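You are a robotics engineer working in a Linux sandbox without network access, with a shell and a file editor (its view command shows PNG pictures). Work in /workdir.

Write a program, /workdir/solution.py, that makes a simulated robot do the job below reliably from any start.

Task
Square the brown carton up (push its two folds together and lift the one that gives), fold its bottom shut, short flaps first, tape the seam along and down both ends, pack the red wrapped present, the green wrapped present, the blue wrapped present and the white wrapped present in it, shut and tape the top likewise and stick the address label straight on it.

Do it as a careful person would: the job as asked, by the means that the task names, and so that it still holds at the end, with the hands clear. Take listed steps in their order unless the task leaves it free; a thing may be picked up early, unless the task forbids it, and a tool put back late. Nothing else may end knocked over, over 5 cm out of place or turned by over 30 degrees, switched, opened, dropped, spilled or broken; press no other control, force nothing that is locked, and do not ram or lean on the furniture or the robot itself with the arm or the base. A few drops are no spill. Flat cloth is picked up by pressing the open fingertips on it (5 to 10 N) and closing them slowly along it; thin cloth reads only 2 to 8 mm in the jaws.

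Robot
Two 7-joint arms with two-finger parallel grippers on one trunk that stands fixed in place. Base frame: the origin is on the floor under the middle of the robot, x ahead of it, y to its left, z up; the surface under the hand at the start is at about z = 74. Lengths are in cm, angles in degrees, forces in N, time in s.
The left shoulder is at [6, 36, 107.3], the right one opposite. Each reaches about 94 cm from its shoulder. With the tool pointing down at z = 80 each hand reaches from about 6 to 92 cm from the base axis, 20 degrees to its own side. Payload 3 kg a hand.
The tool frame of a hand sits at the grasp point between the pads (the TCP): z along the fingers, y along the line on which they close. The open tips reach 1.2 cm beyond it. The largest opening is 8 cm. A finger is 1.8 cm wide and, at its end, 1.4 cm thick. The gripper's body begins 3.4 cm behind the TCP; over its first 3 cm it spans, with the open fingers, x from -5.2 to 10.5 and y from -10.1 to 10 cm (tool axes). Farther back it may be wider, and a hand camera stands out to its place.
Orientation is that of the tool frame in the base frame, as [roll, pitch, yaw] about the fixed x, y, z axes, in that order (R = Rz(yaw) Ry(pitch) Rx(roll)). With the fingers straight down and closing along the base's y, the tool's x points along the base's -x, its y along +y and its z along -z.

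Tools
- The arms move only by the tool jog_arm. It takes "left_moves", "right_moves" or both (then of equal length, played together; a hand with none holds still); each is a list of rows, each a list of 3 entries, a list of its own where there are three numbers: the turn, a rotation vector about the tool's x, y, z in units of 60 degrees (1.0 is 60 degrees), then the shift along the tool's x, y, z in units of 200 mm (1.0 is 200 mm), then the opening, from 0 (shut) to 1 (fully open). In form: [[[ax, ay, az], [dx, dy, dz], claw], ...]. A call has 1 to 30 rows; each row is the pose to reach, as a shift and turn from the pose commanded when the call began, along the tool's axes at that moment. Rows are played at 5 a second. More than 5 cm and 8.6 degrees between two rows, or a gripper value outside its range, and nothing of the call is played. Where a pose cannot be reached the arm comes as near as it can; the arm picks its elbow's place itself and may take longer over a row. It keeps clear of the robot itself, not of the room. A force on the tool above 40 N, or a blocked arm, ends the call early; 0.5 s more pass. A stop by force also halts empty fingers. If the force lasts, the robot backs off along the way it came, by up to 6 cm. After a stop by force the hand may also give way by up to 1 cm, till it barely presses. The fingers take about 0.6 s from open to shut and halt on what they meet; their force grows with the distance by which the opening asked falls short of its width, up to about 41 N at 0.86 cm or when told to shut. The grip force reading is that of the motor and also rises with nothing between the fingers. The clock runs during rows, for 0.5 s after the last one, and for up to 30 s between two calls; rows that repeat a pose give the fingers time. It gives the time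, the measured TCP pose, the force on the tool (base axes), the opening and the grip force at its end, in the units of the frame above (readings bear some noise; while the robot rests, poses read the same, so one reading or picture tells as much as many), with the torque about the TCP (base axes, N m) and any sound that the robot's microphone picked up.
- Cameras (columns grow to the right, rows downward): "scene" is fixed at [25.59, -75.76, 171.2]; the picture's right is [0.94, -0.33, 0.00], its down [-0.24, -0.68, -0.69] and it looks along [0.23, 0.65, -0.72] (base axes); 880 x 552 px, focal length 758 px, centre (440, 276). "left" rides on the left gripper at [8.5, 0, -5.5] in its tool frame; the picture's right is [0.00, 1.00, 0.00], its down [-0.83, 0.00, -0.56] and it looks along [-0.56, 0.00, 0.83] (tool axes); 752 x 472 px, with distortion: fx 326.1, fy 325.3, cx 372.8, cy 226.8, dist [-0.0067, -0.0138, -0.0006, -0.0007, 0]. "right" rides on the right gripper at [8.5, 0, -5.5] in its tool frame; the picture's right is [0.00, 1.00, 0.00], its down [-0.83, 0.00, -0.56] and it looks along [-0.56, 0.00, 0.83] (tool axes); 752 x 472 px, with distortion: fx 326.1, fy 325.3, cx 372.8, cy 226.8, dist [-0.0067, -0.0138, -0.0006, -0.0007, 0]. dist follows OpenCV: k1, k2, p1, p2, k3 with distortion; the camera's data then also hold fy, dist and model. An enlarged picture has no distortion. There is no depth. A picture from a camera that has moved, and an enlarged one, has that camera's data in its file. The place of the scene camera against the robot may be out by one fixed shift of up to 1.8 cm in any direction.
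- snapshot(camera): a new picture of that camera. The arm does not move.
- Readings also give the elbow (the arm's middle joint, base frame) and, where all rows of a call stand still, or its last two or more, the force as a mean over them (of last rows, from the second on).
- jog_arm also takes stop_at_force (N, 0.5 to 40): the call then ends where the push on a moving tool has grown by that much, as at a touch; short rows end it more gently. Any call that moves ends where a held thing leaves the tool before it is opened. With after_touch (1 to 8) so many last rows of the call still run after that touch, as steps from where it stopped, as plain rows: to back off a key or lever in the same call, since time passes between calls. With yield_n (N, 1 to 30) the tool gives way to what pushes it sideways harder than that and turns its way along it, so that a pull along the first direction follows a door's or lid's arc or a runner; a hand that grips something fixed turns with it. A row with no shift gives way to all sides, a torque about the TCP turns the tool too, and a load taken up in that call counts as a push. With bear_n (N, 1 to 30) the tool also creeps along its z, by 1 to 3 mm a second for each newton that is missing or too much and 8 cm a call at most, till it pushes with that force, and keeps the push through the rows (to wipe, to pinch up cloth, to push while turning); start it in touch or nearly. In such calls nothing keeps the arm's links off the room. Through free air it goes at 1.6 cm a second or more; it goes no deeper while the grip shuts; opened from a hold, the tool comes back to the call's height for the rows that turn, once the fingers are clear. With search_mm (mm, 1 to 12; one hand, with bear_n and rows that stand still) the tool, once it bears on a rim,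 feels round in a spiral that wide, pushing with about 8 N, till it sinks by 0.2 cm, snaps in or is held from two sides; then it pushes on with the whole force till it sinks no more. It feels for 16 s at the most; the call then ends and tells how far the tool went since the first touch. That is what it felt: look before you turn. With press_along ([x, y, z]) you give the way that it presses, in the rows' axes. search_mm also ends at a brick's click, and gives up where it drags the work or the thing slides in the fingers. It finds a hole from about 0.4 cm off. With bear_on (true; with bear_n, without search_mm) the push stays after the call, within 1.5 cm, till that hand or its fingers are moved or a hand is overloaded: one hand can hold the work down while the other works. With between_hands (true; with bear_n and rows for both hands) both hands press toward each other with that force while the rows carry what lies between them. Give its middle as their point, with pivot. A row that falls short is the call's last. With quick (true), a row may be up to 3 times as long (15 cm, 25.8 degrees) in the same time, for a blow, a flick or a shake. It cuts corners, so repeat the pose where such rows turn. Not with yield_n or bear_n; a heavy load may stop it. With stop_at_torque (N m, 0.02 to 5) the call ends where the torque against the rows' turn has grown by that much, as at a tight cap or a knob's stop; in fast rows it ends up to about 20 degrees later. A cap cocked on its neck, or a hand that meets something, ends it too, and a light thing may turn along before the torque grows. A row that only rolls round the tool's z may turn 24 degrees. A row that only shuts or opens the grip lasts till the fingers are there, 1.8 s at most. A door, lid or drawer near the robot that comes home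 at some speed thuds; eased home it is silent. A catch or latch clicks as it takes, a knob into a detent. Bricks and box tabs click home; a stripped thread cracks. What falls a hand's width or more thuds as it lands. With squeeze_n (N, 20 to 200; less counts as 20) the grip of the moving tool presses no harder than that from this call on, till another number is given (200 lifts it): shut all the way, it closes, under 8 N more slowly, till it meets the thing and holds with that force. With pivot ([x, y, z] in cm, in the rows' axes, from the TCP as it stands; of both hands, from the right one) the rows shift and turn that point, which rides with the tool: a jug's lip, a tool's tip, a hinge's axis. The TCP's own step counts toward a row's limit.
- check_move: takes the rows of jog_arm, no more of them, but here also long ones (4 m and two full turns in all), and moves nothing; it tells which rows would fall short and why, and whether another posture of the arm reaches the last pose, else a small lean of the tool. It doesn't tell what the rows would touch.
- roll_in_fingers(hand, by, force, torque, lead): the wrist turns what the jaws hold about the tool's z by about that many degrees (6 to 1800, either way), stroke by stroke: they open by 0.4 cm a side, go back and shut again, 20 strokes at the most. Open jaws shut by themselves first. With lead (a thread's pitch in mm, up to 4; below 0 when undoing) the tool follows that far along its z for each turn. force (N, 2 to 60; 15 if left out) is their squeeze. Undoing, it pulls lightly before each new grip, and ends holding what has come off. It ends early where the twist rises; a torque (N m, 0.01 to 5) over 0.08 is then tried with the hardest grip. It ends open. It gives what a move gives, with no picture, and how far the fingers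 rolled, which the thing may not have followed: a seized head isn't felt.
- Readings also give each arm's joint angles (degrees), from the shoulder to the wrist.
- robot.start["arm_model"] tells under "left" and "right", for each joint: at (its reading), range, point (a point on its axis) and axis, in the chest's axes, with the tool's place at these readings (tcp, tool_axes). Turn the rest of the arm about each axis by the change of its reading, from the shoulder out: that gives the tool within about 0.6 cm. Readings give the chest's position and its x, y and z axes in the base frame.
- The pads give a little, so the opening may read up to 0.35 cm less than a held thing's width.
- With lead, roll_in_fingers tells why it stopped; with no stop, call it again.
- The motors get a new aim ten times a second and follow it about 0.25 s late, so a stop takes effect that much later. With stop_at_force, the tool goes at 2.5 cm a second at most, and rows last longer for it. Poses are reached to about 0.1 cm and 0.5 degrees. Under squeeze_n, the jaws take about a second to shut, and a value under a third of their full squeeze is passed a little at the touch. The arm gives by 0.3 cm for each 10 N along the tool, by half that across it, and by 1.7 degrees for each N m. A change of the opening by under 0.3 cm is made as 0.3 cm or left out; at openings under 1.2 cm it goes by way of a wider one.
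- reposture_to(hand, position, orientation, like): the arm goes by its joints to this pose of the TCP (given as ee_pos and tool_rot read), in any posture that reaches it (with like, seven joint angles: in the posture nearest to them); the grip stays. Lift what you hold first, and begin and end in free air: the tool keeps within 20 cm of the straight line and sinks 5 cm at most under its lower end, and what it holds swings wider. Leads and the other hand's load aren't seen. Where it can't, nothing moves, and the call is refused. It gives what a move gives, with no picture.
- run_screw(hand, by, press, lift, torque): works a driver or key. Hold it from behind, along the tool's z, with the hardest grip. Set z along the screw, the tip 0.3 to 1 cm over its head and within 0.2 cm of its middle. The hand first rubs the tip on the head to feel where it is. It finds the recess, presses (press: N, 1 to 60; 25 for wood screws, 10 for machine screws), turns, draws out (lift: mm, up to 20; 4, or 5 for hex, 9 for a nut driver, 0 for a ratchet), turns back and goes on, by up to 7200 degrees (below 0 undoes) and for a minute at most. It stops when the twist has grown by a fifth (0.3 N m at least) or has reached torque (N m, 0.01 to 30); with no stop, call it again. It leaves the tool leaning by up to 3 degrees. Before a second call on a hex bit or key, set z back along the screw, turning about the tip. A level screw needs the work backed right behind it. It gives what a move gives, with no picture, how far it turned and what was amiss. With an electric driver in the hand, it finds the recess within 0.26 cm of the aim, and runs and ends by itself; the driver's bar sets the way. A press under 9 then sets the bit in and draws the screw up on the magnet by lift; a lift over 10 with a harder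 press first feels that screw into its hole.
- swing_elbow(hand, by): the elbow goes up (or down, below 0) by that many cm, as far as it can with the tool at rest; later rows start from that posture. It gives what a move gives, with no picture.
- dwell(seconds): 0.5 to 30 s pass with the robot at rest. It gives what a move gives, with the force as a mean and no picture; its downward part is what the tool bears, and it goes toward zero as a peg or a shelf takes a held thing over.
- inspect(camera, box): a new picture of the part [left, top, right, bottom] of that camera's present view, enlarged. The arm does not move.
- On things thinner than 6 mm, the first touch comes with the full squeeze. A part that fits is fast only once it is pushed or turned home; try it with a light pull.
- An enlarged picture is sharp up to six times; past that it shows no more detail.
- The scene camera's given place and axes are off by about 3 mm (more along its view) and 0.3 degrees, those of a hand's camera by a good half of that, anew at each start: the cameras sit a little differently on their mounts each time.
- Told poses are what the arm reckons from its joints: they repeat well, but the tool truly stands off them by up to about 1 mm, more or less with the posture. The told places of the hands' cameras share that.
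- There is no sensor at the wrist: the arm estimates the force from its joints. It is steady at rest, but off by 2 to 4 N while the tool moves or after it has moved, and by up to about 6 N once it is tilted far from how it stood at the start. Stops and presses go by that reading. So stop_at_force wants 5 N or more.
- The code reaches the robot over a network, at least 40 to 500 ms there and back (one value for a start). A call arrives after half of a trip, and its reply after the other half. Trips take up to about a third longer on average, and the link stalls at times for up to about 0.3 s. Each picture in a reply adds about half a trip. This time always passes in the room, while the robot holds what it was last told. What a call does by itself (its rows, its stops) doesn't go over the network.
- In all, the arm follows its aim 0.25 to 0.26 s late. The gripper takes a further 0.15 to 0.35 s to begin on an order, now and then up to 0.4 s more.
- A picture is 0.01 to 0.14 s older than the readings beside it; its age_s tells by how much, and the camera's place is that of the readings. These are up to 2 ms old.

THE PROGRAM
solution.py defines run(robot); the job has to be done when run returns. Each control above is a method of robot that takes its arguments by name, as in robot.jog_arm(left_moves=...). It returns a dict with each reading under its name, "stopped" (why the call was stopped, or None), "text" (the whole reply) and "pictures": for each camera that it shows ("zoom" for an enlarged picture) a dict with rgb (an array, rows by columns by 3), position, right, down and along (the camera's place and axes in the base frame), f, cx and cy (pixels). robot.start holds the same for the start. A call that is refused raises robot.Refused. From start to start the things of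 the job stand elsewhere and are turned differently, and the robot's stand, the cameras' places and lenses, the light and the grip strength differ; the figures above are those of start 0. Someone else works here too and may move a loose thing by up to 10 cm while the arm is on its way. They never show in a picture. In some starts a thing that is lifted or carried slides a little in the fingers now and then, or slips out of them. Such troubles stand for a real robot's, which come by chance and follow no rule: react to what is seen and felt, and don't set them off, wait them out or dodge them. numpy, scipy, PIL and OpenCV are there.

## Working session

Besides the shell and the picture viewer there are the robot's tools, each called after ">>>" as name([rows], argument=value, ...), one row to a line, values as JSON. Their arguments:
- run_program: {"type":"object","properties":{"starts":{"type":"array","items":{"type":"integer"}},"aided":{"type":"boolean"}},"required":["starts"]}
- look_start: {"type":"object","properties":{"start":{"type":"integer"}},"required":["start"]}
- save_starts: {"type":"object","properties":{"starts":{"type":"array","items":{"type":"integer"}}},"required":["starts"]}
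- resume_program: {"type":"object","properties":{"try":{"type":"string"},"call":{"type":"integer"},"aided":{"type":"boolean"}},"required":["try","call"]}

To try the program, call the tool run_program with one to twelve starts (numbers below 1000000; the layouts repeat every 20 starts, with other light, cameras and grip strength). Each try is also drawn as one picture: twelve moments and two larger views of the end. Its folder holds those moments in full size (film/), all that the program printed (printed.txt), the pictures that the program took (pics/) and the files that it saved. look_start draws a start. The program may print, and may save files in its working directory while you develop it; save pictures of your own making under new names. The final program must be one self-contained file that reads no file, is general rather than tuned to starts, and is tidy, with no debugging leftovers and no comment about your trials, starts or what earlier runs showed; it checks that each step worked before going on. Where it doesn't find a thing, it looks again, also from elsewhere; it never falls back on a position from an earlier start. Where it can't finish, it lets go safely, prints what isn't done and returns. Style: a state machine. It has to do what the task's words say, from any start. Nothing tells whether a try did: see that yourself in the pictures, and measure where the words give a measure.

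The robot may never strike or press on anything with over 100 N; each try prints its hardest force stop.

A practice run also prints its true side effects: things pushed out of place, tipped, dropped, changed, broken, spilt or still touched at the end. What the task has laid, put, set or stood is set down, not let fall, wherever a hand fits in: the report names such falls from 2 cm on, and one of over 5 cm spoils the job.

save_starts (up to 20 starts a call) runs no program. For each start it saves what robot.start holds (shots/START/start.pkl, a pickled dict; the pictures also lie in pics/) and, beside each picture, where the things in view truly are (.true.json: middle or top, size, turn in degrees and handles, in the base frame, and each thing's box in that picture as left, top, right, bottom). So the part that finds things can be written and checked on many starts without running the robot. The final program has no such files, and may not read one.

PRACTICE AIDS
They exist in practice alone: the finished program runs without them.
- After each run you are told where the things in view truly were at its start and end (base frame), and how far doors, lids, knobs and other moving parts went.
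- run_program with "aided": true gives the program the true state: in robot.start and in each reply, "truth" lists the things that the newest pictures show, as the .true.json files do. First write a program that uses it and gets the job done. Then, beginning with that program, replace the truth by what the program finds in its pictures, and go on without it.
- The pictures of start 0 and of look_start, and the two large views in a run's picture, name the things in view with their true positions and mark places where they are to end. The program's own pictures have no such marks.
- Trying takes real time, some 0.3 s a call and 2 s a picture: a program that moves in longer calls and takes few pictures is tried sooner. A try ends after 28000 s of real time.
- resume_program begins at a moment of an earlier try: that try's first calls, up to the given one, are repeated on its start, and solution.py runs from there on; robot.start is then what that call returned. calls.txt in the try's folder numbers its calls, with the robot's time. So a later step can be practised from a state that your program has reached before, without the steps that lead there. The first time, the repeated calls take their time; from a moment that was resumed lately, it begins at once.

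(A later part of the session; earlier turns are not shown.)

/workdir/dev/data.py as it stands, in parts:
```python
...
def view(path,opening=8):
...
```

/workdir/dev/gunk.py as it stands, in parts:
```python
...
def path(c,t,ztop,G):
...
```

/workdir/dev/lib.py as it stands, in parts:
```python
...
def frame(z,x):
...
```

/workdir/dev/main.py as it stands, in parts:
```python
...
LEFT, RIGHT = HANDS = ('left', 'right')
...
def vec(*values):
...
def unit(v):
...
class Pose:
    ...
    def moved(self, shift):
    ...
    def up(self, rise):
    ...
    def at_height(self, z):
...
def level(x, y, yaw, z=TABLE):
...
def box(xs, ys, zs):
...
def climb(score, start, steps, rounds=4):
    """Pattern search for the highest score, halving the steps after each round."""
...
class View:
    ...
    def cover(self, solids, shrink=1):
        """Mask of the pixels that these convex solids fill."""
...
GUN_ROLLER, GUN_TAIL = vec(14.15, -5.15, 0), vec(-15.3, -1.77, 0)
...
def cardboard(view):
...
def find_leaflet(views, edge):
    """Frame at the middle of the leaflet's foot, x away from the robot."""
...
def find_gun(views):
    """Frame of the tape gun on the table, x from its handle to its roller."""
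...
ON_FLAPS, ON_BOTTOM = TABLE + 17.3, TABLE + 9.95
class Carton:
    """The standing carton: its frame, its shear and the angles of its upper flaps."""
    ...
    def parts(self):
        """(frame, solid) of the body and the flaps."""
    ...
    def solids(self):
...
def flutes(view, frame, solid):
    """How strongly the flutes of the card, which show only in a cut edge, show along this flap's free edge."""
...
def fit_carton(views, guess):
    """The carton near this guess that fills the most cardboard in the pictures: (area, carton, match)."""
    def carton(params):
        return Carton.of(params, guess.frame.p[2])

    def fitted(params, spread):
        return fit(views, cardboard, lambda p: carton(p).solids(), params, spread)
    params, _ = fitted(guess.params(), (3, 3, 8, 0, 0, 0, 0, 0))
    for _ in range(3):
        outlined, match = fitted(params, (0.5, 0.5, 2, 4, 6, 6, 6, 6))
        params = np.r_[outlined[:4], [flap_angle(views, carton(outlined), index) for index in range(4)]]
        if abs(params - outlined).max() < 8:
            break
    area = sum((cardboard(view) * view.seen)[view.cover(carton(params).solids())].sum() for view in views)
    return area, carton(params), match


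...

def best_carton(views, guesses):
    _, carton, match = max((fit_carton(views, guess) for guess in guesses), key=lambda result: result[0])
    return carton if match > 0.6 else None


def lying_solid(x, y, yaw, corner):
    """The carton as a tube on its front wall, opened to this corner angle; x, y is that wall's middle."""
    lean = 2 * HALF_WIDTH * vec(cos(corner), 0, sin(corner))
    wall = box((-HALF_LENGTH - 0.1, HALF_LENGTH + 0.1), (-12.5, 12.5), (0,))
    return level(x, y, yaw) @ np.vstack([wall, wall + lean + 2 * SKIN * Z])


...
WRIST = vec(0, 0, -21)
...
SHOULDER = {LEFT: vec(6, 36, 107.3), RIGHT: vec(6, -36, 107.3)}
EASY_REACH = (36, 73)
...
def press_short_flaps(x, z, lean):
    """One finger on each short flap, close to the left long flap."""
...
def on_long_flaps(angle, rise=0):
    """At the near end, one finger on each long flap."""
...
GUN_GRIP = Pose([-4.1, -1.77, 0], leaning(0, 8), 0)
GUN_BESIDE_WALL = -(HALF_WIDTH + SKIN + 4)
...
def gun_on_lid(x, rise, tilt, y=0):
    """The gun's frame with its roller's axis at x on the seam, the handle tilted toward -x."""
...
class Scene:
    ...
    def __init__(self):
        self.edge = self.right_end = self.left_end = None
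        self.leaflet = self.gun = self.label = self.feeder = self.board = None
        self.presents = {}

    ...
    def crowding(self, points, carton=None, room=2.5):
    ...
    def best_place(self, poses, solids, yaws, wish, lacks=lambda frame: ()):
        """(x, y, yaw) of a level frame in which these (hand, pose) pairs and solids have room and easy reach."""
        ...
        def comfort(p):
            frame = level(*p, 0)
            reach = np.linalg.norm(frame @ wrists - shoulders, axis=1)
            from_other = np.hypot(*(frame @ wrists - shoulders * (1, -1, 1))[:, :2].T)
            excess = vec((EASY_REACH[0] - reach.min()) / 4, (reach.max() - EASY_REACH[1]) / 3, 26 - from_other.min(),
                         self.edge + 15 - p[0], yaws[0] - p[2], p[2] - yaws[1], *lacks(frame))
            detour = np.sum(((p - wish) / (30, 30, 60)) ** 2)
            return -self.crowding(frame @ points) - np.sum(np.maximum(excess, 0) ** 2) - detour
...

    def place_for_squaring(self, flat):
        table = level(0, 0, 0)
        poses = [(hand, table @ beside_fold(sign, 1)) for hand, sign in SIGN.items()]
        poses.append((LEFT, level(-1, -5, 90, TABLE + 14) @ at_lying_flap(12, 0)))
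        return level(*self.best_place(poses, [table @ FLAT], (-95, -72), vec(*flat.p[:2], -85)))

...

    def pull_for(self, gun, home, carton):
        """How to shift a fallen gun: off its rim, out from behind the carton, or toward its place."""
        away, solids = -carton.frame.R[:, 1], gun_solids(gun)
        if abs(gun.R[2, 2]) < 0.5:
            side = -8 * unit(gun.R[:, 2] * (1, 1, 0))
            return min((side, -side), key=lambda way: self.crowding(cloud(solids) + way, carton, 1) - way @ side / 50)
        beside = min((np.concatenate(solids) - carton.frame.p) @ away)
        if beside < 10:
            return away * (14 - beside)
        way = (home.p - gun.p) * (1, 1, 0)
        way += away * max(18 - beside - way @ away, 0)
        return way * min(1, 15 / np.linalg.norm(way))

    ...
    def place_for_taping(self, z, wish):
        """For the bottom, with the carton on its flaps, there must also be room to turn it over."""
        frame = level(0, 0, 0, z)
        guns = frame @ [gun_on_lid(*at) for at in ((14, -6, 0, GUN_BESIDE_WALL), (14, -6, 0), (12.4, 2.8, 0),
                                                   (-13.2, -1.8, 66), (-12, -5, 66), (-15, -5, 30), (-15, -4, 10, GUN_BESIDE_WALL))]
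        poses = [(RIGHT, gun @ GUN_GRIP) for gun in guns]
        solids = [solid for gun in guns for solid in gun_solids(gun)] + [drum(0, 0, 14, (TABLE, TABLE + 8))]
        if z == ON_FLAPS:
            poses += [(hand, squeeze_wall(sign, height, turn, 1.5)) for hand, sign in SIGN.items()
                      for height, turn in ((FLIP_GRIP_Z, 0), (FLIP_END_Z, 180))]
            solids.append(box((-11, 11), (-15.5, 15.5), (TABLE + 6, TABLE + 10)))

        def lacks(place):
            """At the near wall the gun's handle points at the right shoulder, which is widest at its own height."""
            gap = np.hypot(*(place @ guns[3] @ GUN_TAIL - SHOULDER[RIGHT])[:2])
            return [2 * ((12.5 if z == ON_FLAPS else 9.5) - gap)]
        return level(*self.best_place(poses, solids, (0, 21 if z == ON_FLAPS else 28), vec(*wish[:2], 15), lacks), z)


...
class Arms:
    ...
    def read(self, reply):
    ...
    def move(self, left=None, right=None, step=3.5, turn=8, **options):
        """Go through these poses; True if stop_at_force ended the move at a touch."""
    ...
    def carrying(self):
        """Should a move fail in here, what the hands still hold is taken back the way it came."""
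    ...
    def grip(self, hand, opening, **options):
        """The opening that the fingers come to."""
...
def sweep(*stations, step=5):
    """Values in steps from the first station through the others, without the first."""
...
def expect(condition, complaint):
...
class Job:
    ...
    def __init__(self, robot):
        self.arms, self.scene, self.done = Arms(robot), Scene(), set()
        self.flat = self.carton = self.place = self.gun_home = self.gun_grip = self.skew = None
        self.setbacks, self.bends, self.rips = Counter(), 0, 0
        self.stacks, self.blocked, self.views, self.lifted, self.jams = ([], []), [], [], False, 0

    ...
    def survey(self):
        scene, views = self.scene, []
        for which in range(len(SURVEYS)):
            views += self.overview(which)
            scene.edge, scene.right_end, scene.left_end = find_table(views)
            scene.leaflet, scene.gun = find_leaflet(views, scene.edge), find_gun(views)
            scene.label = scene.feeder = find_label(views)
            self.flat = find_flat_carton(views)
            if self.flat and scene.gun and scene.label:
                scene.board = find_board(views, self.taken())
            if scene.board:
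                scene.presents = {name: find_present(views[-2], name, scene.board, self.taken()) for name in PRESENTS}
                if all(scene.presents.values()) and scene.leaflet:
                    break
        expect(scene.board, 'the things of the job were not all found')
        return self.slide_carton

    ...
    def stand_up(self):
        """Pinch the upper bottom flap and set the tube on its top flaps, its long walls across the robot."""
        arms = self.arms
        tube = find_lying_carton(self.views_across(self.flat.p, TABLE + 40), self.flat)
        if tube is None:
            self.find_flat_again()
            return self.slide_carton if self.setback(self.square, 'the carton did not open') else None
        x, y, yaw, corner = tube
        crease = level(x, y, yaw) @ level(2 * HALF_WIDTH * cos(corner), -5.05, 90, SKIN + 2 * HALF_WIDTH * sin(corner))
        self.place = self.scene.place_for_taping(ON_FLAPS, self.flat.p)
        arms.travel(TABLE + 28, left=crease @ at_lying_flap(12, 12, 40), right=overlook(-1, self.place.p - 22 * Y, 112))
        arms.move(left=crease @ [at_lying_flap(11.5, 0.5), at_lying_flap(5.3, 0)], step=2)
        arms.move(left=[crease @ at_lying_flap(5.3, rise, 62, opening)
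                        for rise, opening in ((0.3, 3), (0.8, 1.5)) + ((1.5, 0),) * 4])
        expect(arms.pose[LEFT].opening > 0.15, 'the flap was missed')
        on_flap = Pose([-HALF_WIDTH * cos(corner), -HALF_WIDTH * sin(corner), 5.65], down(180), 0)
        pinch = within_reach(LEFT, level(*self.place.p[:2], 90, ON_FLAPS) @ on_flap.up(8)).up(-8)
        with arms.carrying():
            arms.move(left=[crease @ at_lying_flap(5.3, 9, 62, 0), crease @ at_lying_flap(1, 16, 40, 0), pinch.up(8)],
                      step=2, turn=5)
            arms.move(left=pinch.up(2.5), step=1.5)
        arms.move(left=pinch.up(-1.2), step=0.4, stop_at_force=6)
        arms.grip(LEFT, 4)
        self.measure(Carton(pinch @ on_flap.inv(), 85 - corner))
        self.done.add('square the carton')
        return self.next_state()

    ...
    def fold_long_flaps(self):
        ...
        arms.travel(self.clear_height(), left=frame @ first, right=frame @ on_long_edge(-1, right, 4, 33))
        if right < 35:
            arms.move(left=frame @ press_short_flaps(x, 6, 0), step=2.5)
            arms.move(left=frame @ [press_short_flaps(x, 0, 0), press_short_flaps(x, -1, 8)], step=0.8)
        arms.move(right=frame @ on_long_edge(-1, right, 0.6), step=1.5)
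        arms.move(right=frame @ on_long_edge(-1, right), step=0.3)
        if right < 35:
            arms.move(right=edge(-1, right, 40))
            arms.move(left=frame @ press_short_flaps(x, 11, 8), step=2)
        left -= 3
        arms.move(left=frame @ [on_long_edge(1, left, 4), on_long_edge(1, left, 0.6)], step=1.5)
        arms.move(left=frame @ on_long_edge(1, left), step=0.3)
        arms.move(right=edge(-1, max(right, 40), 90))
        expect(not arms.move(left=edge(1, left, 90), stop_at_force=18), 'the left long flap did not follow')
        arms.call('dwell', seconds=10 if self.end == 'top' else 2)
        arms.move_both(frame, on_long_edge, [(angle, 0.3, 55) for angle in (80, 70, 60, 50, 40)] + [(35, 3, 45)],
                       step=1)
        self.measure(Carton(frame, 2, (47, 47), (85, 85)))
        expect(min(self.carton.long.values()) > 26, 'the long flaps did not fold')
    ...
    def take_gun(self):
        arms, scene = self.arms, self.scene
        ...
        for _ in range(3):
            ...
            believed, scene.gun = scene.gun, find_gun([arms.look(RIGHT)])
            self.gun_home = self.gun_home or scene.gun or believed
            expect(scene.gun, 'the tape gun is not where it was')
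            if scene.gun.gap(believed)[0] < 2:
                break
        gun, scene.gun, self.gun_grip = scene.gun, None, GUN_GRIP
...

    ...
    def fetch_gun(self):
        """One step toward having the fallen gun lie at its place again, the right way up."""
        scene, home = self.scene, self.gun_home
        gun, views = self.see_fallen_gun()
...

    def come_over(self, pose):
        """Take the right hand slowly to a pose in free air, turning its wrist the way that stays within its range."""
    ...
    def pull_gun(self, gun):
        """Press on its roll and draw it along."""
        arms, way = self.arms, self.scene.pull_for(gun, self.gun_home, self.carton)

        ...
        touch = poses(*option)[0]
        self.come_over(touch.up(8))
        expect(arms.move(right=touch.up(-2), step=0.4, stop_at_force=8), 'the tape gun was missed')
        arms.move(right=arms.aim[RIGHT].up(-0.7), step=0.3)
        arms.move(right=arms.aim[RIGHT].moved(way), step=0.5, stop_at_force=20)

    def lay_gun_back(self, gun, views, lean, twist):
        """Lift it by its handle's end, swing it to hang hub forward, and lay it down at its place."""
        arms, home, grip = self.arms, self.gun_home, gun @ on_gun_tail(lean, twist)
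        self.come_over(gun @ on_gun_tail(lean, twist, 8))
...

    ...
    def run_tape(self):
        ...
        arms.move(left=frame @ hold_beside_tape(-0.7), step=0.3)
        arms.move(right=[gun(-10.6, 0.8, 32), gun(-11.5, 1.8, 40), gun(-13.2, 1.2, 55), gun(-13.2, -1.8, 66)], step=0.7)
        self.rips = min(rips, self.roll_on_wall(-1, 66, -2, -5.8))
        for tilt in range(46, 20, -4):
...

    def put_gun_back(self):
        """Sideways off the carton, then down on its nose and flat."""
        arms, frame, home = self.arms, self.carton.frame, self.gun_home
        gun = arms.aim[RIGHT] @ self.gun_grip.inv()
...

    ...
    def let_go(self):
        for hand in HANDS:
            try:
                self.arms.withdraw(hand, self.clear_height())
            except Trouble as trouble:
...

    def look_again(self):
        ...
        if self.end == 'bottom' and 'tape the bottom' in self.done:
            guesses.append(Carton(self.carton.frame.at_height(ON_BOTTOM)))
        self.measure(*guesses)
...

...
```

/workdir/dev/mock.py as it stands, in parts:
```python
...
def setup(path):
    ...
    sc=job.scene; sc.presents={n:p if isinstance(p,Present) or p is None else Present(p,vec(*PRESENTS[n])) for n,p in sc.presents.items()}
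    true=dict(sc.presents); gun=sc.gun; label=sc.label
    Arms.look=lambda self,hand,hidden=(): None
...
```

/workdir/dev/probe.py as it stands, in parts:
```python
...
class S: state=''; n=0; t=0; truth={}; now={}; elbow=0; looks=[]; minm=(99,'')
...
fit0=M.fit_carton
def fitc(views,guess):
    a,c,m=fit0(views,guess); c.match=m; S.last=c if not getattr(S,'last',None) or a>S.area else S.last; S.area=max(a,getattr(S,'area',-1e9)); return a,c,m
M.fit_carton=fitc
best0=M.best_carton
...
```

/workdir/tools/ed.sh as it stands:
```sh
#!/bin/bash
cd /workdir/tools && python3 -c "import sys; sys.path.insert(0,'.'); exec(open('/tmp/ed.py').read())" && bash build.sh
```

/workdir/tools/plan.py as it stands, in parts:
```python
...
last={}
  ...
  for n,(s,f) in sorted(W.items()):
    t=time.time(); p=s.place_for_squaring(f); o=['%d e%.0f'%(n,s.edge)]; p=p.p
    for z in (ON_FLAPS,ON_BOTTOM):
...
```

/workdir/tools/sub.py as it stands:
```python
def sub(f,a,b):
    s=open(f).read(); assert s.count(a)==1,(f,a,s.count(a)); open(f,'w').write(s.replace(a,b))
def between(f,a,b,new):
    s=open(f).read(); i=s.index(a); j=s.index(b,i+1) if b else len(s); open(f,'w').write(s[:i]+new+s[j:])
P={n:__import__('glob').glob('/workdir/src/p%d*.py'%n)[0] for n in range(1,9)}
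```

```bash
cd /workdir; cat > /tmp/ed.py <<'EOF'
from sub import *
sub(P[4],'''    """The carton near this guess that fills the most cardboard in the pictures: (area, carton, match)."""''','''    """The carton near this guess that fills the most cardboard in the pictures, and how well it matches."""''')
sub(P[4],'''    area = sum((cardboard(view) * view.seen)[view.cover(carton(params).solids())].sum() for view in views)
    return area, carton(params), match
''','''    return carton(params), match
''')
between(P[4],"def best_carton(","def lying_solid(",'''def best_carton(views, guesses):
    """The first guess whose long flaps show their cut edges once it is fitted, else the last."""
    for guess in guesses:
        carton, match = fit_carton(views, guess)
        if sum(flutes(view, *flap) for view in views for flap in carton.parts()[1:3]) > 0.1:
            break
    return carton if match > 0.6 else None


''')
sub(P[8],"guesses.append(Carton(self.carton.frame.at_height(ON_BOTTOM)))","guesses.insert(0, Carton(self.carton.frame.at_height(ON_BOTTOM)))")
# planner
between(P[6],"            excess = vec((EASY_REACH[0]","    def place_for_squaring(",'''            excess = vec((EASY_REACH[0] - reach.min()) / 5, 30 - reach.min(), (reach.max() - EASY_REACH[1]) / 3,
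                         26 - from_other.min(), self.edge + 15 - p[0], yaws[0] - p[2], p[2] - yaws[1], *lacks(frame))
            detour = np.sum(((p - wish) / (30, 30, 60)) ** 2)
            return -self.crowding(frame @ points) - np.sum(np.maximum(excess, 0) ** 2) - detour
        starts = [start for yaw in np.linspace(*yaws, 4) for start in sorted(
            box(self.edge + np.arange(15, 30, 4), wish[1] + np.arange(-16, 17, 4), (yaw,)), key=comfort)[-2:]]
        return max((climb(comfort, start, (2, 2, 4), 3) for start in starts), key=lambda result: result[1])[0]

''')
between(P[6],"        guns = frame @ [gun_on_lid(","        poses = [(RIGHT, gun",'''        guns = frame @ [gun_on_lid(*station) for station in (
            (14, -6, 0, GUN_BESIDE_WALL), (14, -6, 0), (12.4, 2.8, 0), (-13.2, -1.8, 66), (-13.2, 1.2, 55),
            (-12, -5, 66), (-15, -5, 30), (-15, -4, 10, GUN_BESIDE_WALL))]
''')
between(P[6],"        def lacks(place):","        return level(*self.best_place(poses, solids, (0, 21",'''        to_gun = unit(((self.gun @ GUN_GRIP @ WRIST) - SHOULDER[RIGHT]) * (1, 1, 0))

        def lacks(place):
            """Room for the gun's handle beside the right shoulder, and for the right arm beside the left wrist."""
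            handle, wrist = place @ guns[3] @ GUN_TAIL, place @ frame @ on_long_flaps(90) @ WRIST
            return (2 * ((12.5 if z == ON_FLAPS else 9.5) - np.hypot(*(handle - SHOULDER[RIGHT])[:2])),
                    (15 - np.cross(to_gun, wrist - SHOULDER[RIGHT])[2]) / 1.5)
''')
sub(P[8],'''        arms.move(right=[gun(-10.6, 0.8, 32), gun(-11.5, 1.8, 40), gun(-13.2, 1.2, 55), gun(-13.2, -1.8, 66)], step=0.7)
''','''        with arms.carrying():
            arms.move(right=[gun(-10.6, 0.8, 32), gun(-11.5, 1.8, 40), gun(-13.2, 1.2, 55), gun(-13.2, -1.8, 66)],
                      step=0.7)
''')
sub(P[8],'''        expect(arms.move(right=touch.up(-2), step=0.4, stop_at_force=8), 'the tape gun was missed')
        arms.move(right=arms.aim[RIGHT].up(-0.7), step=0.3)
        arms.move(right=arms.aim[RIGHT].moved(way), step=0.5, stop_at_force=20)
''','''        expect(arms.move(right=[touch.up(2), *map(touch.up, sweep(2, -2, step=0.2))], step=0.5, stop_at_force=7),
               'the tape gun was missed')
        pressing = {'bear_n': 15, 'press_along': (-Z @ touch.R).tolist()}
        arms.move(right=[arms.aim[RIGHT]] * 4 + [arms.aim[RIGHT].moved(way)], step=0.7, **pressing)
''')
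sub(P[8],'''            arms.move(left=frame @ press_short_flaps(x, 11, 8), step=2)
''','''            arms.move(left=frame @ press_short_flaps(x, 11, 8), step=2)
            arms.grip(LEFT, 0)
''')
sub(P[8],'''        for hand in HANDS:
            try:
                self.arms.withdraw''','''        for hand in (LEFT, RIGHT, LEFT):
            try:
                self.arms.withdraw''')
EOF
tools/ed.sh
python3 - <<'EOF'
s=open('/workdir/dev/probe.py').read()
a=s.index("    a,c,m=fit0(views,guess)"); b=s.index("M.fit_carton=fitc")
s=s[:a]+"    c,m=fit0(views,guess); c.match=m; S.last=c; return c,m\n"+s[b:]
open('/workdir/dev/probe.py','w').write(s)
EOF
cd dev; time python3 ../tools/plan.py 2>&1 | cut -c1-250; python3 mock.py | tail -3
```

```text
0 e34 | [56,-1,11] c2.4 leaf r31-74 tail30.0 az69 | [57,5,0] c2.4 leaf r35-73 tail42.6
1 e29 | [51,-13,21] c0.7 leaf r30-73 tail12.5 az37 | [46,-25,28] c2.0 leaf r36-73 tail9.5
2 e35 | [60,-1,0] c2.6 board r33-73 tail38.0 az82 | [58,-2,0] c2.4 leaf r33-72 tail36.6
3 e44 | [61,0,0] c2.4 blue r34-74 tail39.3 az84 | [59,1,0] c7.7 board r35-74 tail39.6
4 e34 | [61,-8,1] c2.3 leaf r32-74 tail32.1 az75 | [49,-15,25] c5.2 leaf r33-74 tail9.5
5 e34 | [51,-10,21] c2.2 leaf r30-74 tail15.2 az42 | [52,-22,13] c2.3 leaf r32-73 tail9.4
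6 e29 | [53,-15,16] c1.6 leaf r30-73 tail14.8 az45 | [48,-23,28] c2.5 leaf r36-75 tail9.4
7 e39 | [62,-10,0] c2.4 feed r32-74 tail31.3 az74 | [59,-1,0] c2.7 board r34-74 tail38.1
8 e30 | [53,-17,16] c1.8 leaf r30-73 tail12.7 az42 | [52,-22,13] c2.1 leaf r31-73 tail9.5
9 e39 | [54,-17,17] c2.4 groll r32-75 tail13.6 az41 | [54,-26,9] c2.9 gh r33-75 tail10.9
10 e39 | [54,-14,18] c2.4 groll r31-75 tail15.3 az44 | [61,-7,0] c2.5 board r33-74 tail33.0
11 e29 | [51,-13,21] c2.4 groll r30-74 tail13.1 az38 | [52,-21,17] c2.6 groll r33-74 tail9.4
12 e34 | [52,-14,21] c2.4 leaf r31-74 tail12.4 az37 | [55,2,2] c2.5 leaf r32-71 tail38.2
13 e29 | [53,1,15] c2.3 leaf r31-73 tail28.7 az66 | [54,7,4] c2.4 board r35-72 tail41.7
14 e34 | [57,1,6] c2.3 lab r32-73 tail35.7 az78 | [53,7,8] c2.6 leaf r34-73 tail38.6
15 e29 | [55,-7,16] c1.5 groll r31-75 tail21.7 az55 | [48,-12,28] c2.5 groll r33-74 tail9.8
16 e30 | [52,-14,21] c2.4 groll r31-74 tail12.9 az37 | [51,-18,22] c3.7 leaf r33-74 tail9.6
17 e24 | [51,-13,21] c1.4 leaf r30-73 tail12.3 az37 | [48,-14,21] c1.9 leaf r29-71 tail9.7
18 e29 | [53,-7,21] c0.9 leaf r31-75 tail18.7 az47 | [52,3,0] c2.1 leaf r30-68 tail39.4
19 e29 | [50,-13,21] c0.8 leaf r29-73 tail12.4 az37 | [50,4,0] c1.9 board r30-66 tail40.6
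stick_label 263 652
park 280 691
{'pack the blue present', 'tape the top', 'tape the bottom', 'pack the green present', 'pack the red present', 'pack the white present', 'fold the bottom', 'stick the label on', 'square the carton', 'fold the top'} 281 695.0999999999998
real	2m11.969s
user	2m7.286s
sys	0m0.521s
```

```bash
cd /workdir; cat > /tmp/ed.py <<'EOF'
from sub import *
sub(P[8],'''        self.come_over(touch.up(8))
        expect(arms.move(right=[touch.up(2), *map(touch.up, sweep(2, -2, step=0.2))], step=0.5, stop_at_force=7),
               'the tape gun was missed')
''','''        self.come_over(touch.up(3))
        expect(arms.move(right=touch.up(-2), step=0.2, stop_at_force=7), 'the tape gun was missed')
''')
sub(P[6],"self.leaflet = self.gun = self.label","self.leaflet = self.gun = self.gun_home = self.label")
sub(P[6],"to_gun = unit(((self.gun @ GUN_GRIP @ WRIST) - SHOULDER[RIGHT]) * (1, 1, 0))","to_gun = unit((self.gun_home @ GUN_GRIP @ WRIST - SHOULDER[RIGHT]) * (1, 1, 0))")
sub(P[6],"def pull_for(self, gun, home, carton):","def pull_for(self, gun, carton):")
sub(P[6],"way = (home.p - gun.p) * (1, 1, 0)","way = (self.gun_home.p - gun.p) * (1, 1, 0)")
sub(P[8],"self.scene.pull_for(gun, self.gun_home, self.carton)","self.scene.pull_for(gun, self.carton)")
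sub(P[8],"self.flat = self.carton = self.place = self.gun_home = self.gun_grip","self.flat = self.carton = self.place = self.gun_grip")
sub(P[8],'''            scene.leaflet, scene.gun = find_leaflet(views, scene.edge), find_gun(views)
''','''            scene.leaflet = find_leaflet(views, scene.edge)
            scene.gun = scene.gun_home = find_gun(views)
''')
sub(P[8],'''            self.gun_home = self.gun_home or scene.gun or believed
            expect(scene.gun, 'the tape gun is not where it was')
''','''            expect(scene.gun, 'the tape gun is not where it was')
            scene.gun_home = scene.gun_home if self.gun_grip else scene.gun
''')
sub(P[8],"scene, home = self.scene, self.gun_home","scene, home = self.scene, self.scene.gun_home")
sub(P[8],"self.arms, self.gun_home, gun @","self.arms, self.scene.gun_home, gun @")
sub(P[8],"self.arms, self.carton.frame, self.gun_home","self.arms, self.carton.frame, self.scene.gun_home")
EOF
tools/ed.sh; grep -n "gun_home" src/*.py | cut -c1-140; sed -i 's/^    true=dict(sc.presents)/    sc.gun_home=sc.gun; true=dict(sc.presents)/' dev/mock.py; sed -i 's/t=time.time(); p=s.place_for_squaring/s.gun_home=s.gun; p=s.place_for_squaring/' tools/plan.py; (cd dev; python3 mock.py | tail -2)
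cat > solution.py <<'EOF'
import sys; sys.path.insert(0,'/workdir/dev')
import probe
def run(robot):
    probe.run(robot,stop=lambda name,job: name=='look_again' and sum(job.setbacks.values())>16)
EOF
```

```text
src/p6_scene.py:50:        self.leaflet = self.gun = self.gun_home = self.label = self.feeder = self.board = None
src/p6_scene.py:117:        way = (self.gun_home.p - gun.p) * (1, 1, 0)
src/p6_scene.py:153:        to_gun = unit((self.gun_home @ GUN_GRIP @ WRIST - SHOULDER[RIGHT]) * (1, 1, 0))
src/p8_job.py:117:            scene.gun = scene.gun_home = find_gun(views)
src/p8_job.py:314:            scene.gun_home = scene.gun_home if self.gun_grip else scene.gun
src/p8_job.py:345:        scene, home = self.scene, self.scene.gun_home
src/p8_job.py:384:        arms, home, grip = self.arms, self.scene.gun_home, gun @ on_gun_tail(lean, twist)
src/p8_job.py:489:        arms, frame, home = self.arms, self.carton.frame, self.scene.gun_home
park 280 691
{'stick the label on', 'tape the top', 'fold the top', 'pack the red present', 'tape the bottom', 'pack the green present', 'fold the bottom', 'square the carton', 'pack the blue present', 'pack the white present'} 281 695.0999999999998
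```

>>> run_program(starts=[180,181,182,183,184,185,186,187,188,189,190,191], aided=true)

```text
start 180: the program ran to its end; ended at 846 s after 365 calls; force stops 0; side effects: none; picture: runs/066_start180/film.png
truly, at the start (base frame, cm): brown carton middle [62.3, -3.4, 74.2], turned -173.0 degrees; wrapped present middle [56.3, 33.1, 76.5], turned -129.0 degrees; brown carton inside top [61.7, 1.0, 81.8], turned -173.0 degrees; wrapped present middle [49.6, 25.7, 76.7], turned -136.0 degrees; wrapped present middle [50.0, 38.7, 76.2], turned -134.0 degrees; wrapped present middle [43.3, 31.3, 76.4], turned -127.0 degrees; address label middle [70.4, 24.5, 81.5], turned -90.0 degrees; present board middle [49.8, 32.2, 74.4], turned -132.0 degrees; label feeder middle [73.0, 24.5, 77.7], turned -90.0 degrees; brown carton back wall middle [47.4, -5.3, 75.1], turned to 178.0 degrees (shut 90.0, open 0.0); brown carton right wall middle [43.9, -5.8, 74.4], turned to 2.0 degrees (shut 90.0, open 0.0); brown carton back bottom flap middle [46.3, 3.5, 75.1], turned to 0.0 degrees (shut 90.0, open 0.0); brown carton right bottom flap middle [42.8, 2.7, 74.4], turned to -0.0 degrees (shut 90.0, open 0.0); brown carton back top flap middle [48.6, -14.1, 75.1], turned to 0.0 degrees (shut 90.0, open 0.0); brown carton right top flap middle [45.0, -14.2, 74.4], turned to -0.0 degrees (shut 90.0, open 0.0); brown carton front bottom flap middle [61.1, 5.4, 74.2], turned to 0.0 degrees (shut 90.0, open 0.0)
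truly, at the end (base frame, cm): brown carton middle [56.7, 11.1, 79.2], turned 1.0 degrees; address label middle [56.6, 7.1, 84.5], turned -89.0 degrees; brown carton left top flap middle [49.8, 3.5, 83.9], turned to 90.0 degrees (shut 90.0, open 0.0); brown carton back top flap middle [57.6, -0.4, 84.3], turned to 90.2 degrees (shut 90.0, open 0.0); brown carton front top flap middle [56.8, 7.3, 84.3], turned to 90.3 degrees (shut 90.0, open 0.0); brown carton left wall middle [46.0, 3.2, 79.2], turned to 87.4 degrees (shut 90.0, open 0.0); brown carton right top flap middle [64.6, 3.5, 83.9], turned to 90.0 degrees (shut 90.0, open 0.0); brown carton back wall middle [57.7, -4.2, 79.2], turned to 92.6 degrees (shut 90.0, open 0.0); present board middle [49.8, 32.2, 74.4], turned -132.0 degrees
truly, parts that move: brown carton back wall turns from 90 (shut) to 0 (open) degrees: 178 at the start, 45.6 to 178 on the way, 92.6 at the end; brown carton right wall turns from 90 (shut) to 0 (open) degrees: 2 at the start, 2 to 134.4 on the way, 87.4 at the end; brown carton back bottom flap turns from 90 (shut) to 0 (open) degrees: 0 at the start, -15.1 to 90.3 on the way, 90 at the end; brown carton right bottom flap turns from 90 (shut) to 0 (open) degrees: -0 at the start, -0 to 117.4 on the way, 89.7 at the end; brown carton back top flap turns from 90 (shut) to 0 (open) degrees: 0 at the start, -125.2 to 90.3 on the way, 90.2 at the end; brown carton right top flap turns from 90 (shut) to 0 (open) degrees: -0 at the start, -0 to 117.3 on the way, 90 at the end; brown carton front bottom flap turns from 90 (shut) to 0 (open) degrees: 0 at the start, -2.6 to 90.3 on the way, 90 at the end; brown carton left bottom flap turns from 90 (shut) to 0 (open) degrees: 0 at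 the start, 0 to 120.4 on the way, 89.7 at the end
All done.

start 181: the program ran to its end; ended at 781 s after 363 calls; force stops 1, the hardest at 50 N; side effects: none; picture: runs/066_start181/film.png
truly, at the start (base frame, cm): brown carton middle [53.0, -2.3, 74.2], turned -99.0 degrees; wrapped present middle [45.2, 17.6, 76.5], turned 143.0 degrees; brown carton inside top [48.6, -1.6, 81.8], turned -99.0 degrees; wrapped present middle [37.6, 24.0, 76.7], turned 136.0 degrees; wrapped present middle [50.6, 24.0, 76.2], turned 138.0 degrees; wrapped present middle [43.0, 30.5, 76.4], turned 145.0 degrees; address label middle [64.3, 25.5, 81.5], turned -106.0 degrees; brown carton back top flap middle [59.4, -18.5, 75.1], turned to 0.0 degrees (shut 90.0, open 0.0); brown carton right top flap middle [58.4, -21.9, 74.4], turned to -0.0 degrees (shut 90.0, open 0.0); brown carton back wall middle [50.6, -17.1, 75.1], turned to 178.0 degrees (shut 90.0, open 0.0); present board middle [44.1, 24.0, 74.4], turned 140.0 degrees; brown carton front top flap middle [61.8, -3.7, 74.2], turned to 0.0 degrees (shut 90.0, open 0.0); brown carton right wall middle [50.1, -20.6, 74.4], turned to 2.0 degrees (shut 90.0, open 0.0); brown carton left top flap middle [62.0, -0.2, 74.8], turned to 0.0 degrees (shut 90.0, open 0.0); carton leaflet middle [82.0, -5.8, 87.3], turned -89.0 degrees; brown carton left wall middle [53.6, 1.2, 74.8], turned to 2.0 degrees (shut 90.0, open 0.0)
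truly, at the end (base frame, cm): brown carton middle [39.7, -19.2, 79.2], turned 30.0 degrees; address label middle [41.9, -22.9, 84.5], turned -60.0 degrees; brown carton front top flap middle [41.6, -22.5, 84.3], turned to 90.0 degrees (shut 90.0, open 0.0); brown carton right top flap middle [50.3, -22.2, 83.9], turned to 89.7 degrees (shut 90.0, open 0.0); brown carton back top flap middle [46.0, -28.9, 84.3], turned to 90.0 degrees (shut 90.0, open 0.0); brown carton left top flap middle [37.3, -29.2, 83.9], turned to 89.7 degrees (shut 90.0, open 0.0); brown carton right wall middle [53.6, -20.2, 79.2], turned to 87.4 degrees (shut 90.0, open 0.0); present board middle [44.1, 24.0, 74.4], turned 140.0 degrees
truly, parts that move: brown carton back top flap turns from 90 (shut) to 0 (open) degrees: 0 at the start, -125.4 to 90.3 on the way, 90 at the end; brown carton right top flap turns from 90 (shut) to 0 (open) degrees: -0 at the start, -0 to 105.1 on the way, 89.7 at the end; brown carton back wall turns from 90 (shut) to 0 (open) degrees: 178 at the start, 45.2 to 178 on the way, 92.6 at the end; brown carton front top flap turns from 90 (shut) to 0 (open) degrees: 0 at the start, -126.5 to 90.3 on the way, 90 at the end; brown carton right wall turns from 90 (shut) to 0 (open) degrees: 2 at the start, 2 to 134.8 on the way, 87.4 at the end; brown carton left top flap turns from 90 (shut) to 0 (open) degrees: 0 at the start, -0.1 to 97.6 on the way, 89.7 at the end; brown carton left wall turns from 90 (shut) to 0 (open) degrees: 2 at the start, 2 to 134.8 on the way, 87.4 at the end; brown carton back bottom flap turns from 90 (shut) to 0 (open) degrees: 0 at the start, -12.9 to 90.3 on the way, 90 at the end
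fold_long_flaps: stopped in row 11 (right hand): the force on the tool passed its limit at 50 N (the readings are from after the stop)
All done.

start 182: the program ran to its end; ended at 792 s after 353 calls; force stops 0; side effects: none; picture: runs/066_start182/film.png
truly, at the start (base frame, cm): brown carton middle [52.7, -1.7, 74.2], turned -85.0 degrees; wrapped present middle [42.3, 19.1, 76.5], turned 93.0 degrees; brown carton inside top [48.3, -2.1, 81.8], turned -85.0 degrees; wrapped present middle [42.3, 29.1, 76.7], turned 86.0 degrees; wrapped present middle [50.7, 19.1, 76.2], turned 88.0 degrees; wrapped present middle [50.7, 29.1, 76.4], turned 95.0 degrees; address label middle [73.4, 28.8, 81.5], turned -113.0 degrees; present board middle [46.5, 24.1, 74.4], turned 90.0 degrees; brown carton back wall middle [54.1, -16.7, 75.1], turned to 178.0 degrees (shut 90.0, open 0.0); brown carton back top flap middle [62.9, -15.9, 75.1], turned to 0.0 degrees (shut 90.0, open 0.0); brown carton right wall middle [54.4, -20.2, 74.4], turned to 2.0 degrees (shut 90.0, open 0.0); brown carton front top flap middle [61.6, -0.9, 74.2], turned to 0.0 degrees (shut 90.0, open 0.0); brown carton left wall middle [52.4, 1.8, 74.8], turned to 2.0 degrees (shut 90.0, open 0.0); brown carton right top flap middle [62.8, -19.4, 74.4], turned to -0.0 degrees (shut 90.0, open 0.0); brown carton back bottom flap middle [45.2, -17.4, 75.1], turned to 0.0 degrees (shut 90.0, open 0.0); brown carton left top flap middle [60.9, 2.5, 74.8], turned to 0.0 degrees (shut 90.0, open 0.0)
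truly, at the end (base frame, cm): brown carton middle [50.7, 4.3, 79.2], turned 15.0 degrees; address label middle [51.6, 0.4, 84.5], turned -75.0 degrees; brown carton left top flap middle [45.7, -4.8, 83.9], turned to 89.9 degrees (shut 90.0, open 0.0); brown carton front top flap middle [51.6, 0.6, 84.3], turned to 90.1 degrees (shut 90.0, open 0.0); brown carton back top flap middle [54.2, -6.7, 84.3], turned to 90.2 degrees (shut 90.0, open 0.0); brown carton left wall middle [42.1, -5.9, 79.2], turned to 87.4 degrees (shut 90.0, open 0.0); brown carton right top flap middle [60.1, -1.4, 83.9], turned to 89.9 degrees (shut 90.0, open 0.0); brown carton back wall middle [55.2, -10.4, 79.2], turned to 92.6 degrees (shut 90.0, open 0.0); present board middle [46.5, 24.1, 74.4], turned 90.0 degrees; brown carton right wall middle [63.8, -0.3, 79.2], turned to 87.4 degrees (shut 90.0, open 0.0)
truly, parts that move: brown carton back wall turns from 90 (shut) to 0 (open) degrees: 178 at the start, 45.3 to 178 on the way, 92.6 at the end; brown carton back top flap turns from 90 (shut) to 0 (open) degrees: 0 at the start, -124.6 to 90.3 on the way, 90.2 at the end; brown carton right wall turns from 90 (shut) to 0 (open) degrees: 2 at the start, 2 to 134.7 on the way, 87.4 at the end; brown carton front top flap turns from 90 (shut) to 0 (open) degrees: 0 at the start, -126.5 to 90.3 on the way, 90.1 at the end; brown carton left wall turns from 90 (shut) to 0 (open) degrees: 2 at the start, 2 to 134.7 on the way, 87.4 at the end; brown carton right top flap turns from 90 (shut) to 0 (open) degrees: -0 at the start, -0 to 103.4 on the way, 89.9 at the end; brown carton back bottom flap turns from 90 (shut) to 0 (open) degrees: 0 at the start, -10.9 to 90.3 on the way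, 90 at the end; brown carton left top flap turns from 90 (shut) to 0 (open) degrees: 0 at the start, 0 to 100.5 on the way, 89.9 at the end
All done.

start 183: the program ran to its end; ended at 739 s after 347 calls; force stops 0; side effects: none; picture: runs/066_start183/film.png
truly, at the start (base frame, cm): brown carton middle [68.6, 6.0, 74.2], turned -87.0 degrees; wrapped present middle [55.0, 27.5, 76.5], turned 93.0 degrees; brown carton inside top [64.2, 5.8, 81.8], turned -87.0 degrees; wrapped present middle [55.1, 37.5, 76.7], turned 86.0 degrees; wrapped present middle [63.4, 27.4, 76.2], turned 88.0 degrees; wrapped present middle [63.5, 37.4, 76.4], turned 95.0 degrees; address label middle [83.7, 26.4, 81.5], turned -79.0 degrees; brown carton back bottom flap middle [60.4, -9.3, 75.1], turned to 0.0 degrees (shut 90.0, open 0.0); brown carton right bottom flap middle [61.0, -12.8, 74.4], turned to -0.0 degrees (shut 90.0, open 0.0); brown carton back wall middle [69.3, -8.9, 75.1], turned to 178.0 degrees (shut 90.0, open 0.0); brown carton right wall middle [69.5, -12.5, 74.4], turned to 2.0 degrees (shut 90.0, open 0.0); present board middle [59.2, 32.5, 74.4], turned 90.0 degrees; brown carton front bottom flap middle [59.7, 5.6, 74.2], turned to 0.0 degrees (shut 90.0, open 0.0); brown carton back top flap middle [78.2, -8.5, 75.1], turned to 0.0 degrees (shut 90.0, open 0.0); brown carton left bottom flap middle [60.0, 9.2, 74.8], turned to 0.0 degrees (shut 90.0, open 0.0); brown carton right top flap middle [78.0, -12.0, 74.4], turned to -0.0 degrees (shut 90.0, open 0.0)
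truly, at the end (base frame, cm): brown carton middle [58.4, 8.2, 79.2], turned 0.0 degrees; address label middle [58.5, 4.4, 84.5], turned -90.0 degrees; brown carton left top flap middle [51.4, 0.7, 83.9], turned to 89.9 degrees (shut 90.0, open 0.0); brown carton back top flap middle [59.1, -3.4, 84.3], turned to 90.2 degrees (shut 90.0, open 0.0); brown carton front top flap middle [58.4, 4.4, 84.3], turned to 90.2 degrees (shut 90.0, open 0.0); brown carton left wall middle [47.6, 0.5, 79.2], turned to 87.4 degrees (shut 90.0, open 0.0); brown carton right top flap middle [66.1, 0.3, 83.9], turned to 89.9 degrees (shut 90.0, open 0.0); brown carton back wall middle [59.1, -7.2, 79.2], turned to 92.6 degrees (shut 90.0, open 0.0)
truly, parts that move: brown carton back bottom flap turns from 90 (shut) to 0 (open) degrees: 0 at the start, -16.1 to 90.3 on the way, 90 at the end; brown carton right bottom flap turns from 90 (shut) to 0 (open) degrees: -0 at the start, -0 to 119.3 on the way, 89.7 at the end; brown carton back wall turns from 90 (shut) to 0 (open) degrees: 178 at the start, 45 to 178 on the way, 92.6 at the end; brown carton right wall turns from 90 (shut) to 0 (open) degrees: 2 at the start, 2 to 135 on the way, 87.4 at the end; brown carton front bottom flap turns from 90 (shut) to 0 (open) degrees: 0 at the start, -4.9 to 90.3 on the way, 90 at the end; brown carton back top flap turns from 90 (shut) to 0 (open) degrees: 0 at the start, -126.4 to 90.3 on the way, 90.2 at the end; brown carton left bottom flap turns from 90 (shut) to 0 (open) degrees: 0 at the start, 0 to 119.3 on the way, 89.7 at the end; brown carton right top flap turns from 90 (shut) to 0 (open) degrees: -0 at the start, -0 to 104.4 on the way, 89.9 at the end
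All done.

start 184: the program ran to its end; ended at 790 s after 364 calls; force stops 0; side effects: none; picture: runs/066_start184/film.png
truly, at the start (base frame, cm): brown carton middle [57.1, -10.6, 74.2], turned -75.0 degrees; wrapped present middle [45.0, 24.7, 76.5], turned -9.0 degrees; brown carton inside top [52.8, -11.8, 81.8], turned -75.0 degrees; wrapped present middle [54.8, 22.6, 76.7], turned -16.0 degrees; wrapped present middle [43.3, 16.5, 76.2], turned -14.0 degrees; wrapped present middle [53.1, 14.4, 76.4], turned -7.0 degrees; address label middle [73.9, 22.5, 81.5], turned -91.0 degrees; brown carton back wall middle [61.0, -25.1, 75.1], turned to 178.0 degrees (shut 90.0, open 0.0); brown carton back bottom flap middle [52.4, -27.4, 75.1], turned to 0.0 degrees (shut 90.0, open 0.0); brown carton right wall middle [61.9, -28.5, 74.4], turned to 2.0 degrees (shut 90.0, open 0.0); brown carton right bottom flap middle [53.6, -30.7, 74.4], turned to -0.0 degrees (shut 90.0, open 0.0); brown carton front bottom flap middle [48.5, -12.9, 74.2], turned to 0.0 degrees (shut 90.0, open 0.0); brown carton left wall middle [56.2, -7.2, 74.8], turned to 2.0 degrees (shut 90.0, open 0.0); brown carton back top flap middle [69.5, -22.8, 75.1], turned to 0.0 degrees (shut 90.0, open 0.0); brown carton left bottom flap middle [48.0, -9.4, 74.8], turned to 0.0 degrees (shut 90.0, open 0.0); brown carton right top flap middle [70.1, -26.3, 74.4], turned to -0.0 degrees (shut 90.0, open 0.0)
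truly, at the end (base frame, cm): brown carton middle [46.0, -8.6, 79.2], turned 26.0 degrees; address label middle [47.8, -12.0, 84.5], turned -64.0 degrees; brown carton front top flap middle [47.7, -12.0, 84.3], turned to 90.3 degrees (shut 90.0, open 0.0); brown carton left top flap middle [43.0, -18.4, 83.9], turned to 90.0 degrees (shut 90.0, open 0.0); brown carton right top flap middle [56.4, -12.2, 83.9], turned to 90.0 degrees (shut 90.0, open 0.0); brown carton back top flap middle [51.7, -18.6, 84.3], turned to 90.2 degrees (shut 90.0, open 0.0); brown carton left wall middle [39.6, -20.2, 79.2], turned to 87.4 degrees (shut 90.0, open 0.0); brown carton right wall middle [59.7, -10.4, 79.2], turned to 87.4 degrees (shut 90.0, open 0.0); brown carton back wall middle [53.3, -22.1, 79.2], turned to 92.6 degrees (shut 90.0, open 0.0); present board middle [49.1, 19.5, 74.4], turned -12.0 degrees
truly, parts that move: brown carton back wall turns from 90 (shut) to 0 (open) degrees: 178 at the start, 45 to 178 on the way, 92.6 at the end; brown carton back bottom flap turns from 90 (shut) to 0 (open) degrees: 0 at the start, -13.4 to 90.3 on the way, 90 at the end; brown carton right wall turns from 90 (shut) to 0 (open) degrees: 2 at the start, 2 to 135 on the way, 87.4 at the end; brown carton right bottom flap turns from 90 (shut) to 0 (open) degrees: -0 at the start, -0 to 117.7 on the way, 89.7 at the end; brown carton front bottom flap turns from 90 (shut) to 0 (open) degrees: 0 at the start, -3.6 to 90.3 on the way, 90 at the end; brown carton left wall turns from 90 (shut) to 0 (open) degrees: 2 at the start, 2 to 135 on the way, 87.4 at the end; brown carton back top flap turns from 90 (shut) to 0 (open) degrees: 0 at the start, -124.1 to 90.3 on the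 way, 90.2 at the end; brown carton left bottom flap turns from 90 (shut) to 0 (open) degrees: 0 at the start, 0 to 122.9 on the way, 89.7 at the end
pack: the white present lay too close to the carton
All done.

start 185: the program ran to its end; ended at 743 s after 350 calls; force stops 0; side effects: none; picture: runs/066_start185/film.png
truly, at the start (base frame, cm): brown carton middle [52.6, -7.0, 74.2], turned -71.0 degrees; wrapped present middle [53.8, 29.3, 76.5], turned -63.0 degrees; brown carton inside top [48.4, -8.5, 81.8], turned -71.0 degrees; wrapped present middle [57.9, 20.2, 76.7], turned -70.0 degrees; wrapped present middle [46.1, 25.9, 76.2], turned -68.0 degrees; wrapped present middle [50.2, 16.7, 76.4], turned -61.0 degrees; address label middle [71.0, 25.5, 81.5], turned -76.0 degrees; brown carton back top flap middle [65.9, -18.2, 75.1], turned to 0.0 degrees (shut 90.0, open 0.0); brown carton right top flap middle [66.7, -21.7, 74.4], turned to -0.0 degrees (shut 90.0, open 0.0); brown carton back wall middle [57.5, -21.2, 75.1], turned to 178.0 degrees (shut 90.0, open 0.0); brown carton right wall middle [58.7, -24.5, 74.4], turned to 2.0 degrees (shut 90.0, open 0.0); carton leaflet middle [88.4, -8.4, 87.3], turned -98.0 degrees; brown carton front top flap middle [61.0, -4.1, 74.2], turned to 0.0 degrees (shut 90.0, open 0.0); brown carton left top flap middle [59.5, -0.9, 74.8], turned to 0.0 degrees (shut 90.0, open 0.0); present board middle [52.0, 23.0, 74.4], turned -66.0 degrees; brown carton back bottom flap middle [49.1, -24.1, 75.1], turned to 0.0 degrees (shut 90.0, open 0.0)
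truly, at the end (base frame, cm): brown carton middle [50.0, -15.4, 79.2], turned 11.0 degrees; address label middle [50.9, -19.3, 84.5], turned -79.0 degrees; brown carton front top flap middle [50.8, -19.2, 84.3], turned to 90.2 degrees (shut 90.0, open 0.0); brown carton left top flap middle [44.6, -24.2, 83.9], turned to 89.8 degrees (shut 90.0, open 0.0); brown carton right top flap middle [59.1, -21.6, 83.9], turned to 89.8 degrees (shut 90.0, open 0.0); brown carton back top flap middle [52.9, -26.6, 84.3], turned to 90.1 degrees (shut 90.0, open 0.0); brown carton left wall middle [40.9, -25.1, 79.2], turned to 87.4 degrees (shut 90.0, open 0.0); present board middle [52.0, 23.0, 74.4], turned -66.0 degrees
truly, parts that move: brown carton back top flap turns from 90 (shut) to 0 (open) degrees: 0 at the start, -124.8 to 90.3 on the way, 90.1 at the end; brown carton right top flap turns from 90 (shut) to 0 (open) degrees: -0 at the start, -0 to 119.5 on the way, 89.8 at the end; brown carton back wall turns from 90 (shut) to 0 (open) degrees: 178 at the start, 45.2 to 178 on the way, 92.6 at the end; brown carton right wall turns from 90 (shut) to 0 (open) degrees: 2 at the start, 2 to 134.8 on the way, 87.4 at the end; brown carton front top flap turns from 90 (shut) to 0 (open) degrees: 0 at the start, -125.9 to 90.3 on the way, 90.2 at the end; brown carton left top flap turns from 90 (shut) to 0 (open) degrees: 0 at the start, -0.8 to 119.6 on the way, 89.8 at the end; brown carton back bottom flap turns from 90 (shut) to 0 (open) degrees: 0 at the start, -15.2 to 90.3 on the way, 90 at the end; brown carton right bottom flap turns from 90 (shut) to 0 (open) degrees: -0 at the start, -0 to 121.7 on the way, 89.7 at the end
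All done.

start 186: the program ran to its end; ended at 907 s after 373 calls; force stops 0; side effects: none; picture: runs/066_start186/film.png
truly, at the start (base frame, cm): brown carton middle [47.6, -9.4, 74.2], turned -63.0 degrees; wrapped present middle [37.7, 16.5, 76.5], turned 97.0 degrees; brown carton inside top [43.7, -11.4, 81.8], turned -63.0 degrees; wrapped present middle [36.9, 26.4, 76.7], turned 90.0 degrees; wrapped present middle [46.1, 17.1, 76.2], turned 92.0 degrees; wrapped present middle [45.3, 27.0, 76.4], turned 99.0 degrees; address label middle [65.1, 25.3, 81.5], turned -78.0 degrees; label feeder middle [67.7, 25.8, 77.7], turned -78.0 degrees; present board middle [41.5, 21.8, 74.4], turned 94.0 degrees; brown carton back wall middle [54.6, -22.7, 75.1], turned to 178.0 degrees (shut 90.0, open 0.0); brown carton back bottom flap middle [46.7, -26.8, 75.1], turned to 0.0 degrees (shut 90.0, open 0.0); brown carton right wall middle [56.2, -25.8, 74.4], turned to 2.0 degrees (shut 90.0, open 0.0); brown carton right bottom flap middle [48.6, -29.7, 74.4], turned to -0.0 degrees (shut 90.0, open 0.0); brown carton front bottom flap middle [39.8, -13.5, 74.2], turned to 0.0 degrees (shut 90.0, open 0.0); brown carton left wall middle [46.0, -6.3, 74.8], turned to 2.0 degrees (shut 90.0, open 0.0); brown carton back top flap middle [62.4, -18.6, 75.1], turned to 0.0 degrees (shut 90.0, open 0.0)
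truly, at the end (base frame, cm): brown carton middle [44.5, -16.5, 79.2], turned 27.0 degrees; address label middle [46.3, -20.2, 84.5], turned -62.0 degrees; brown carton front top flap middle [46.2, -19.9, 84.3], turned to 90.2 degrees (shut 90.0, open 0.0); brown carton right top flap middle [54.9, -19.9, 83.9], turned to 89.9 degrees (shut 90.0, open 0.0); brown carton left top flap middle [41.7, -26.4, 83.9], turned to 89.9 degrees (shut 90.0, open 0.0); brown carton back top flap middle [50.4, -26.5, 84.3], turned to 90.2 degrees (shut 90.0, open 0.0); present board middle [41.5, 21.8, 74.4], turned 94.0 degrees; brown carton right wall middle [58.2, -18.0, 79.2], turned to 87.4 degrees (shut 90.0, open 0.0); brown carton left wall middle [38.4, -28.4, 79.2], turned to 87.4 degrees (shut 90.0, open 0.0)
truly, parts that move: brown carton back wall turns from 90 (shut) to 0 (open) degrees: 178 at the start, 45.3 to 178 on the way, 92.6 at the end; brown carton back bottom flap turns from 90 (shut) to 0 (open) degrees: 0 at the start, -12.4 to 90.3 on the way, 90 at the end; brown carton right wall turns from 90 (shut) to 0 (open) degrees: 2 at the start, 2 to 134.7 on the way, 87.4 at the end; brown carton right bottom flap turns from 90 (shut) to 0 (open) degrees: -0 at the start, -0 to 121.4 on the way, 89.7 at the end; brown carton front bottom flap turns from 90 (shut) to 0 (open) degrees: 0 at the start, -4.1 to 90.3 on the way, 90 at the end; brown carton left wall turns from 90 (shut) to 0 (open) degrees: 2 at the start, 2 to 134.7 on the way, 87.4 at the end; brown carton back top flap turns from 90 (shut) to 0 (open) degrees: 0 at the start, -125.6 to 90.3 on the way, 90.2 at the end; brown carton front top flap turns from 90 (shut) to 0 (open) degrees: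 0 at the start, -126.4 to 90.3 on the way, 90.2 at the end
tape: stopped in row 21 (left hand): the arm was blocked (hand on the other arm)
All done.

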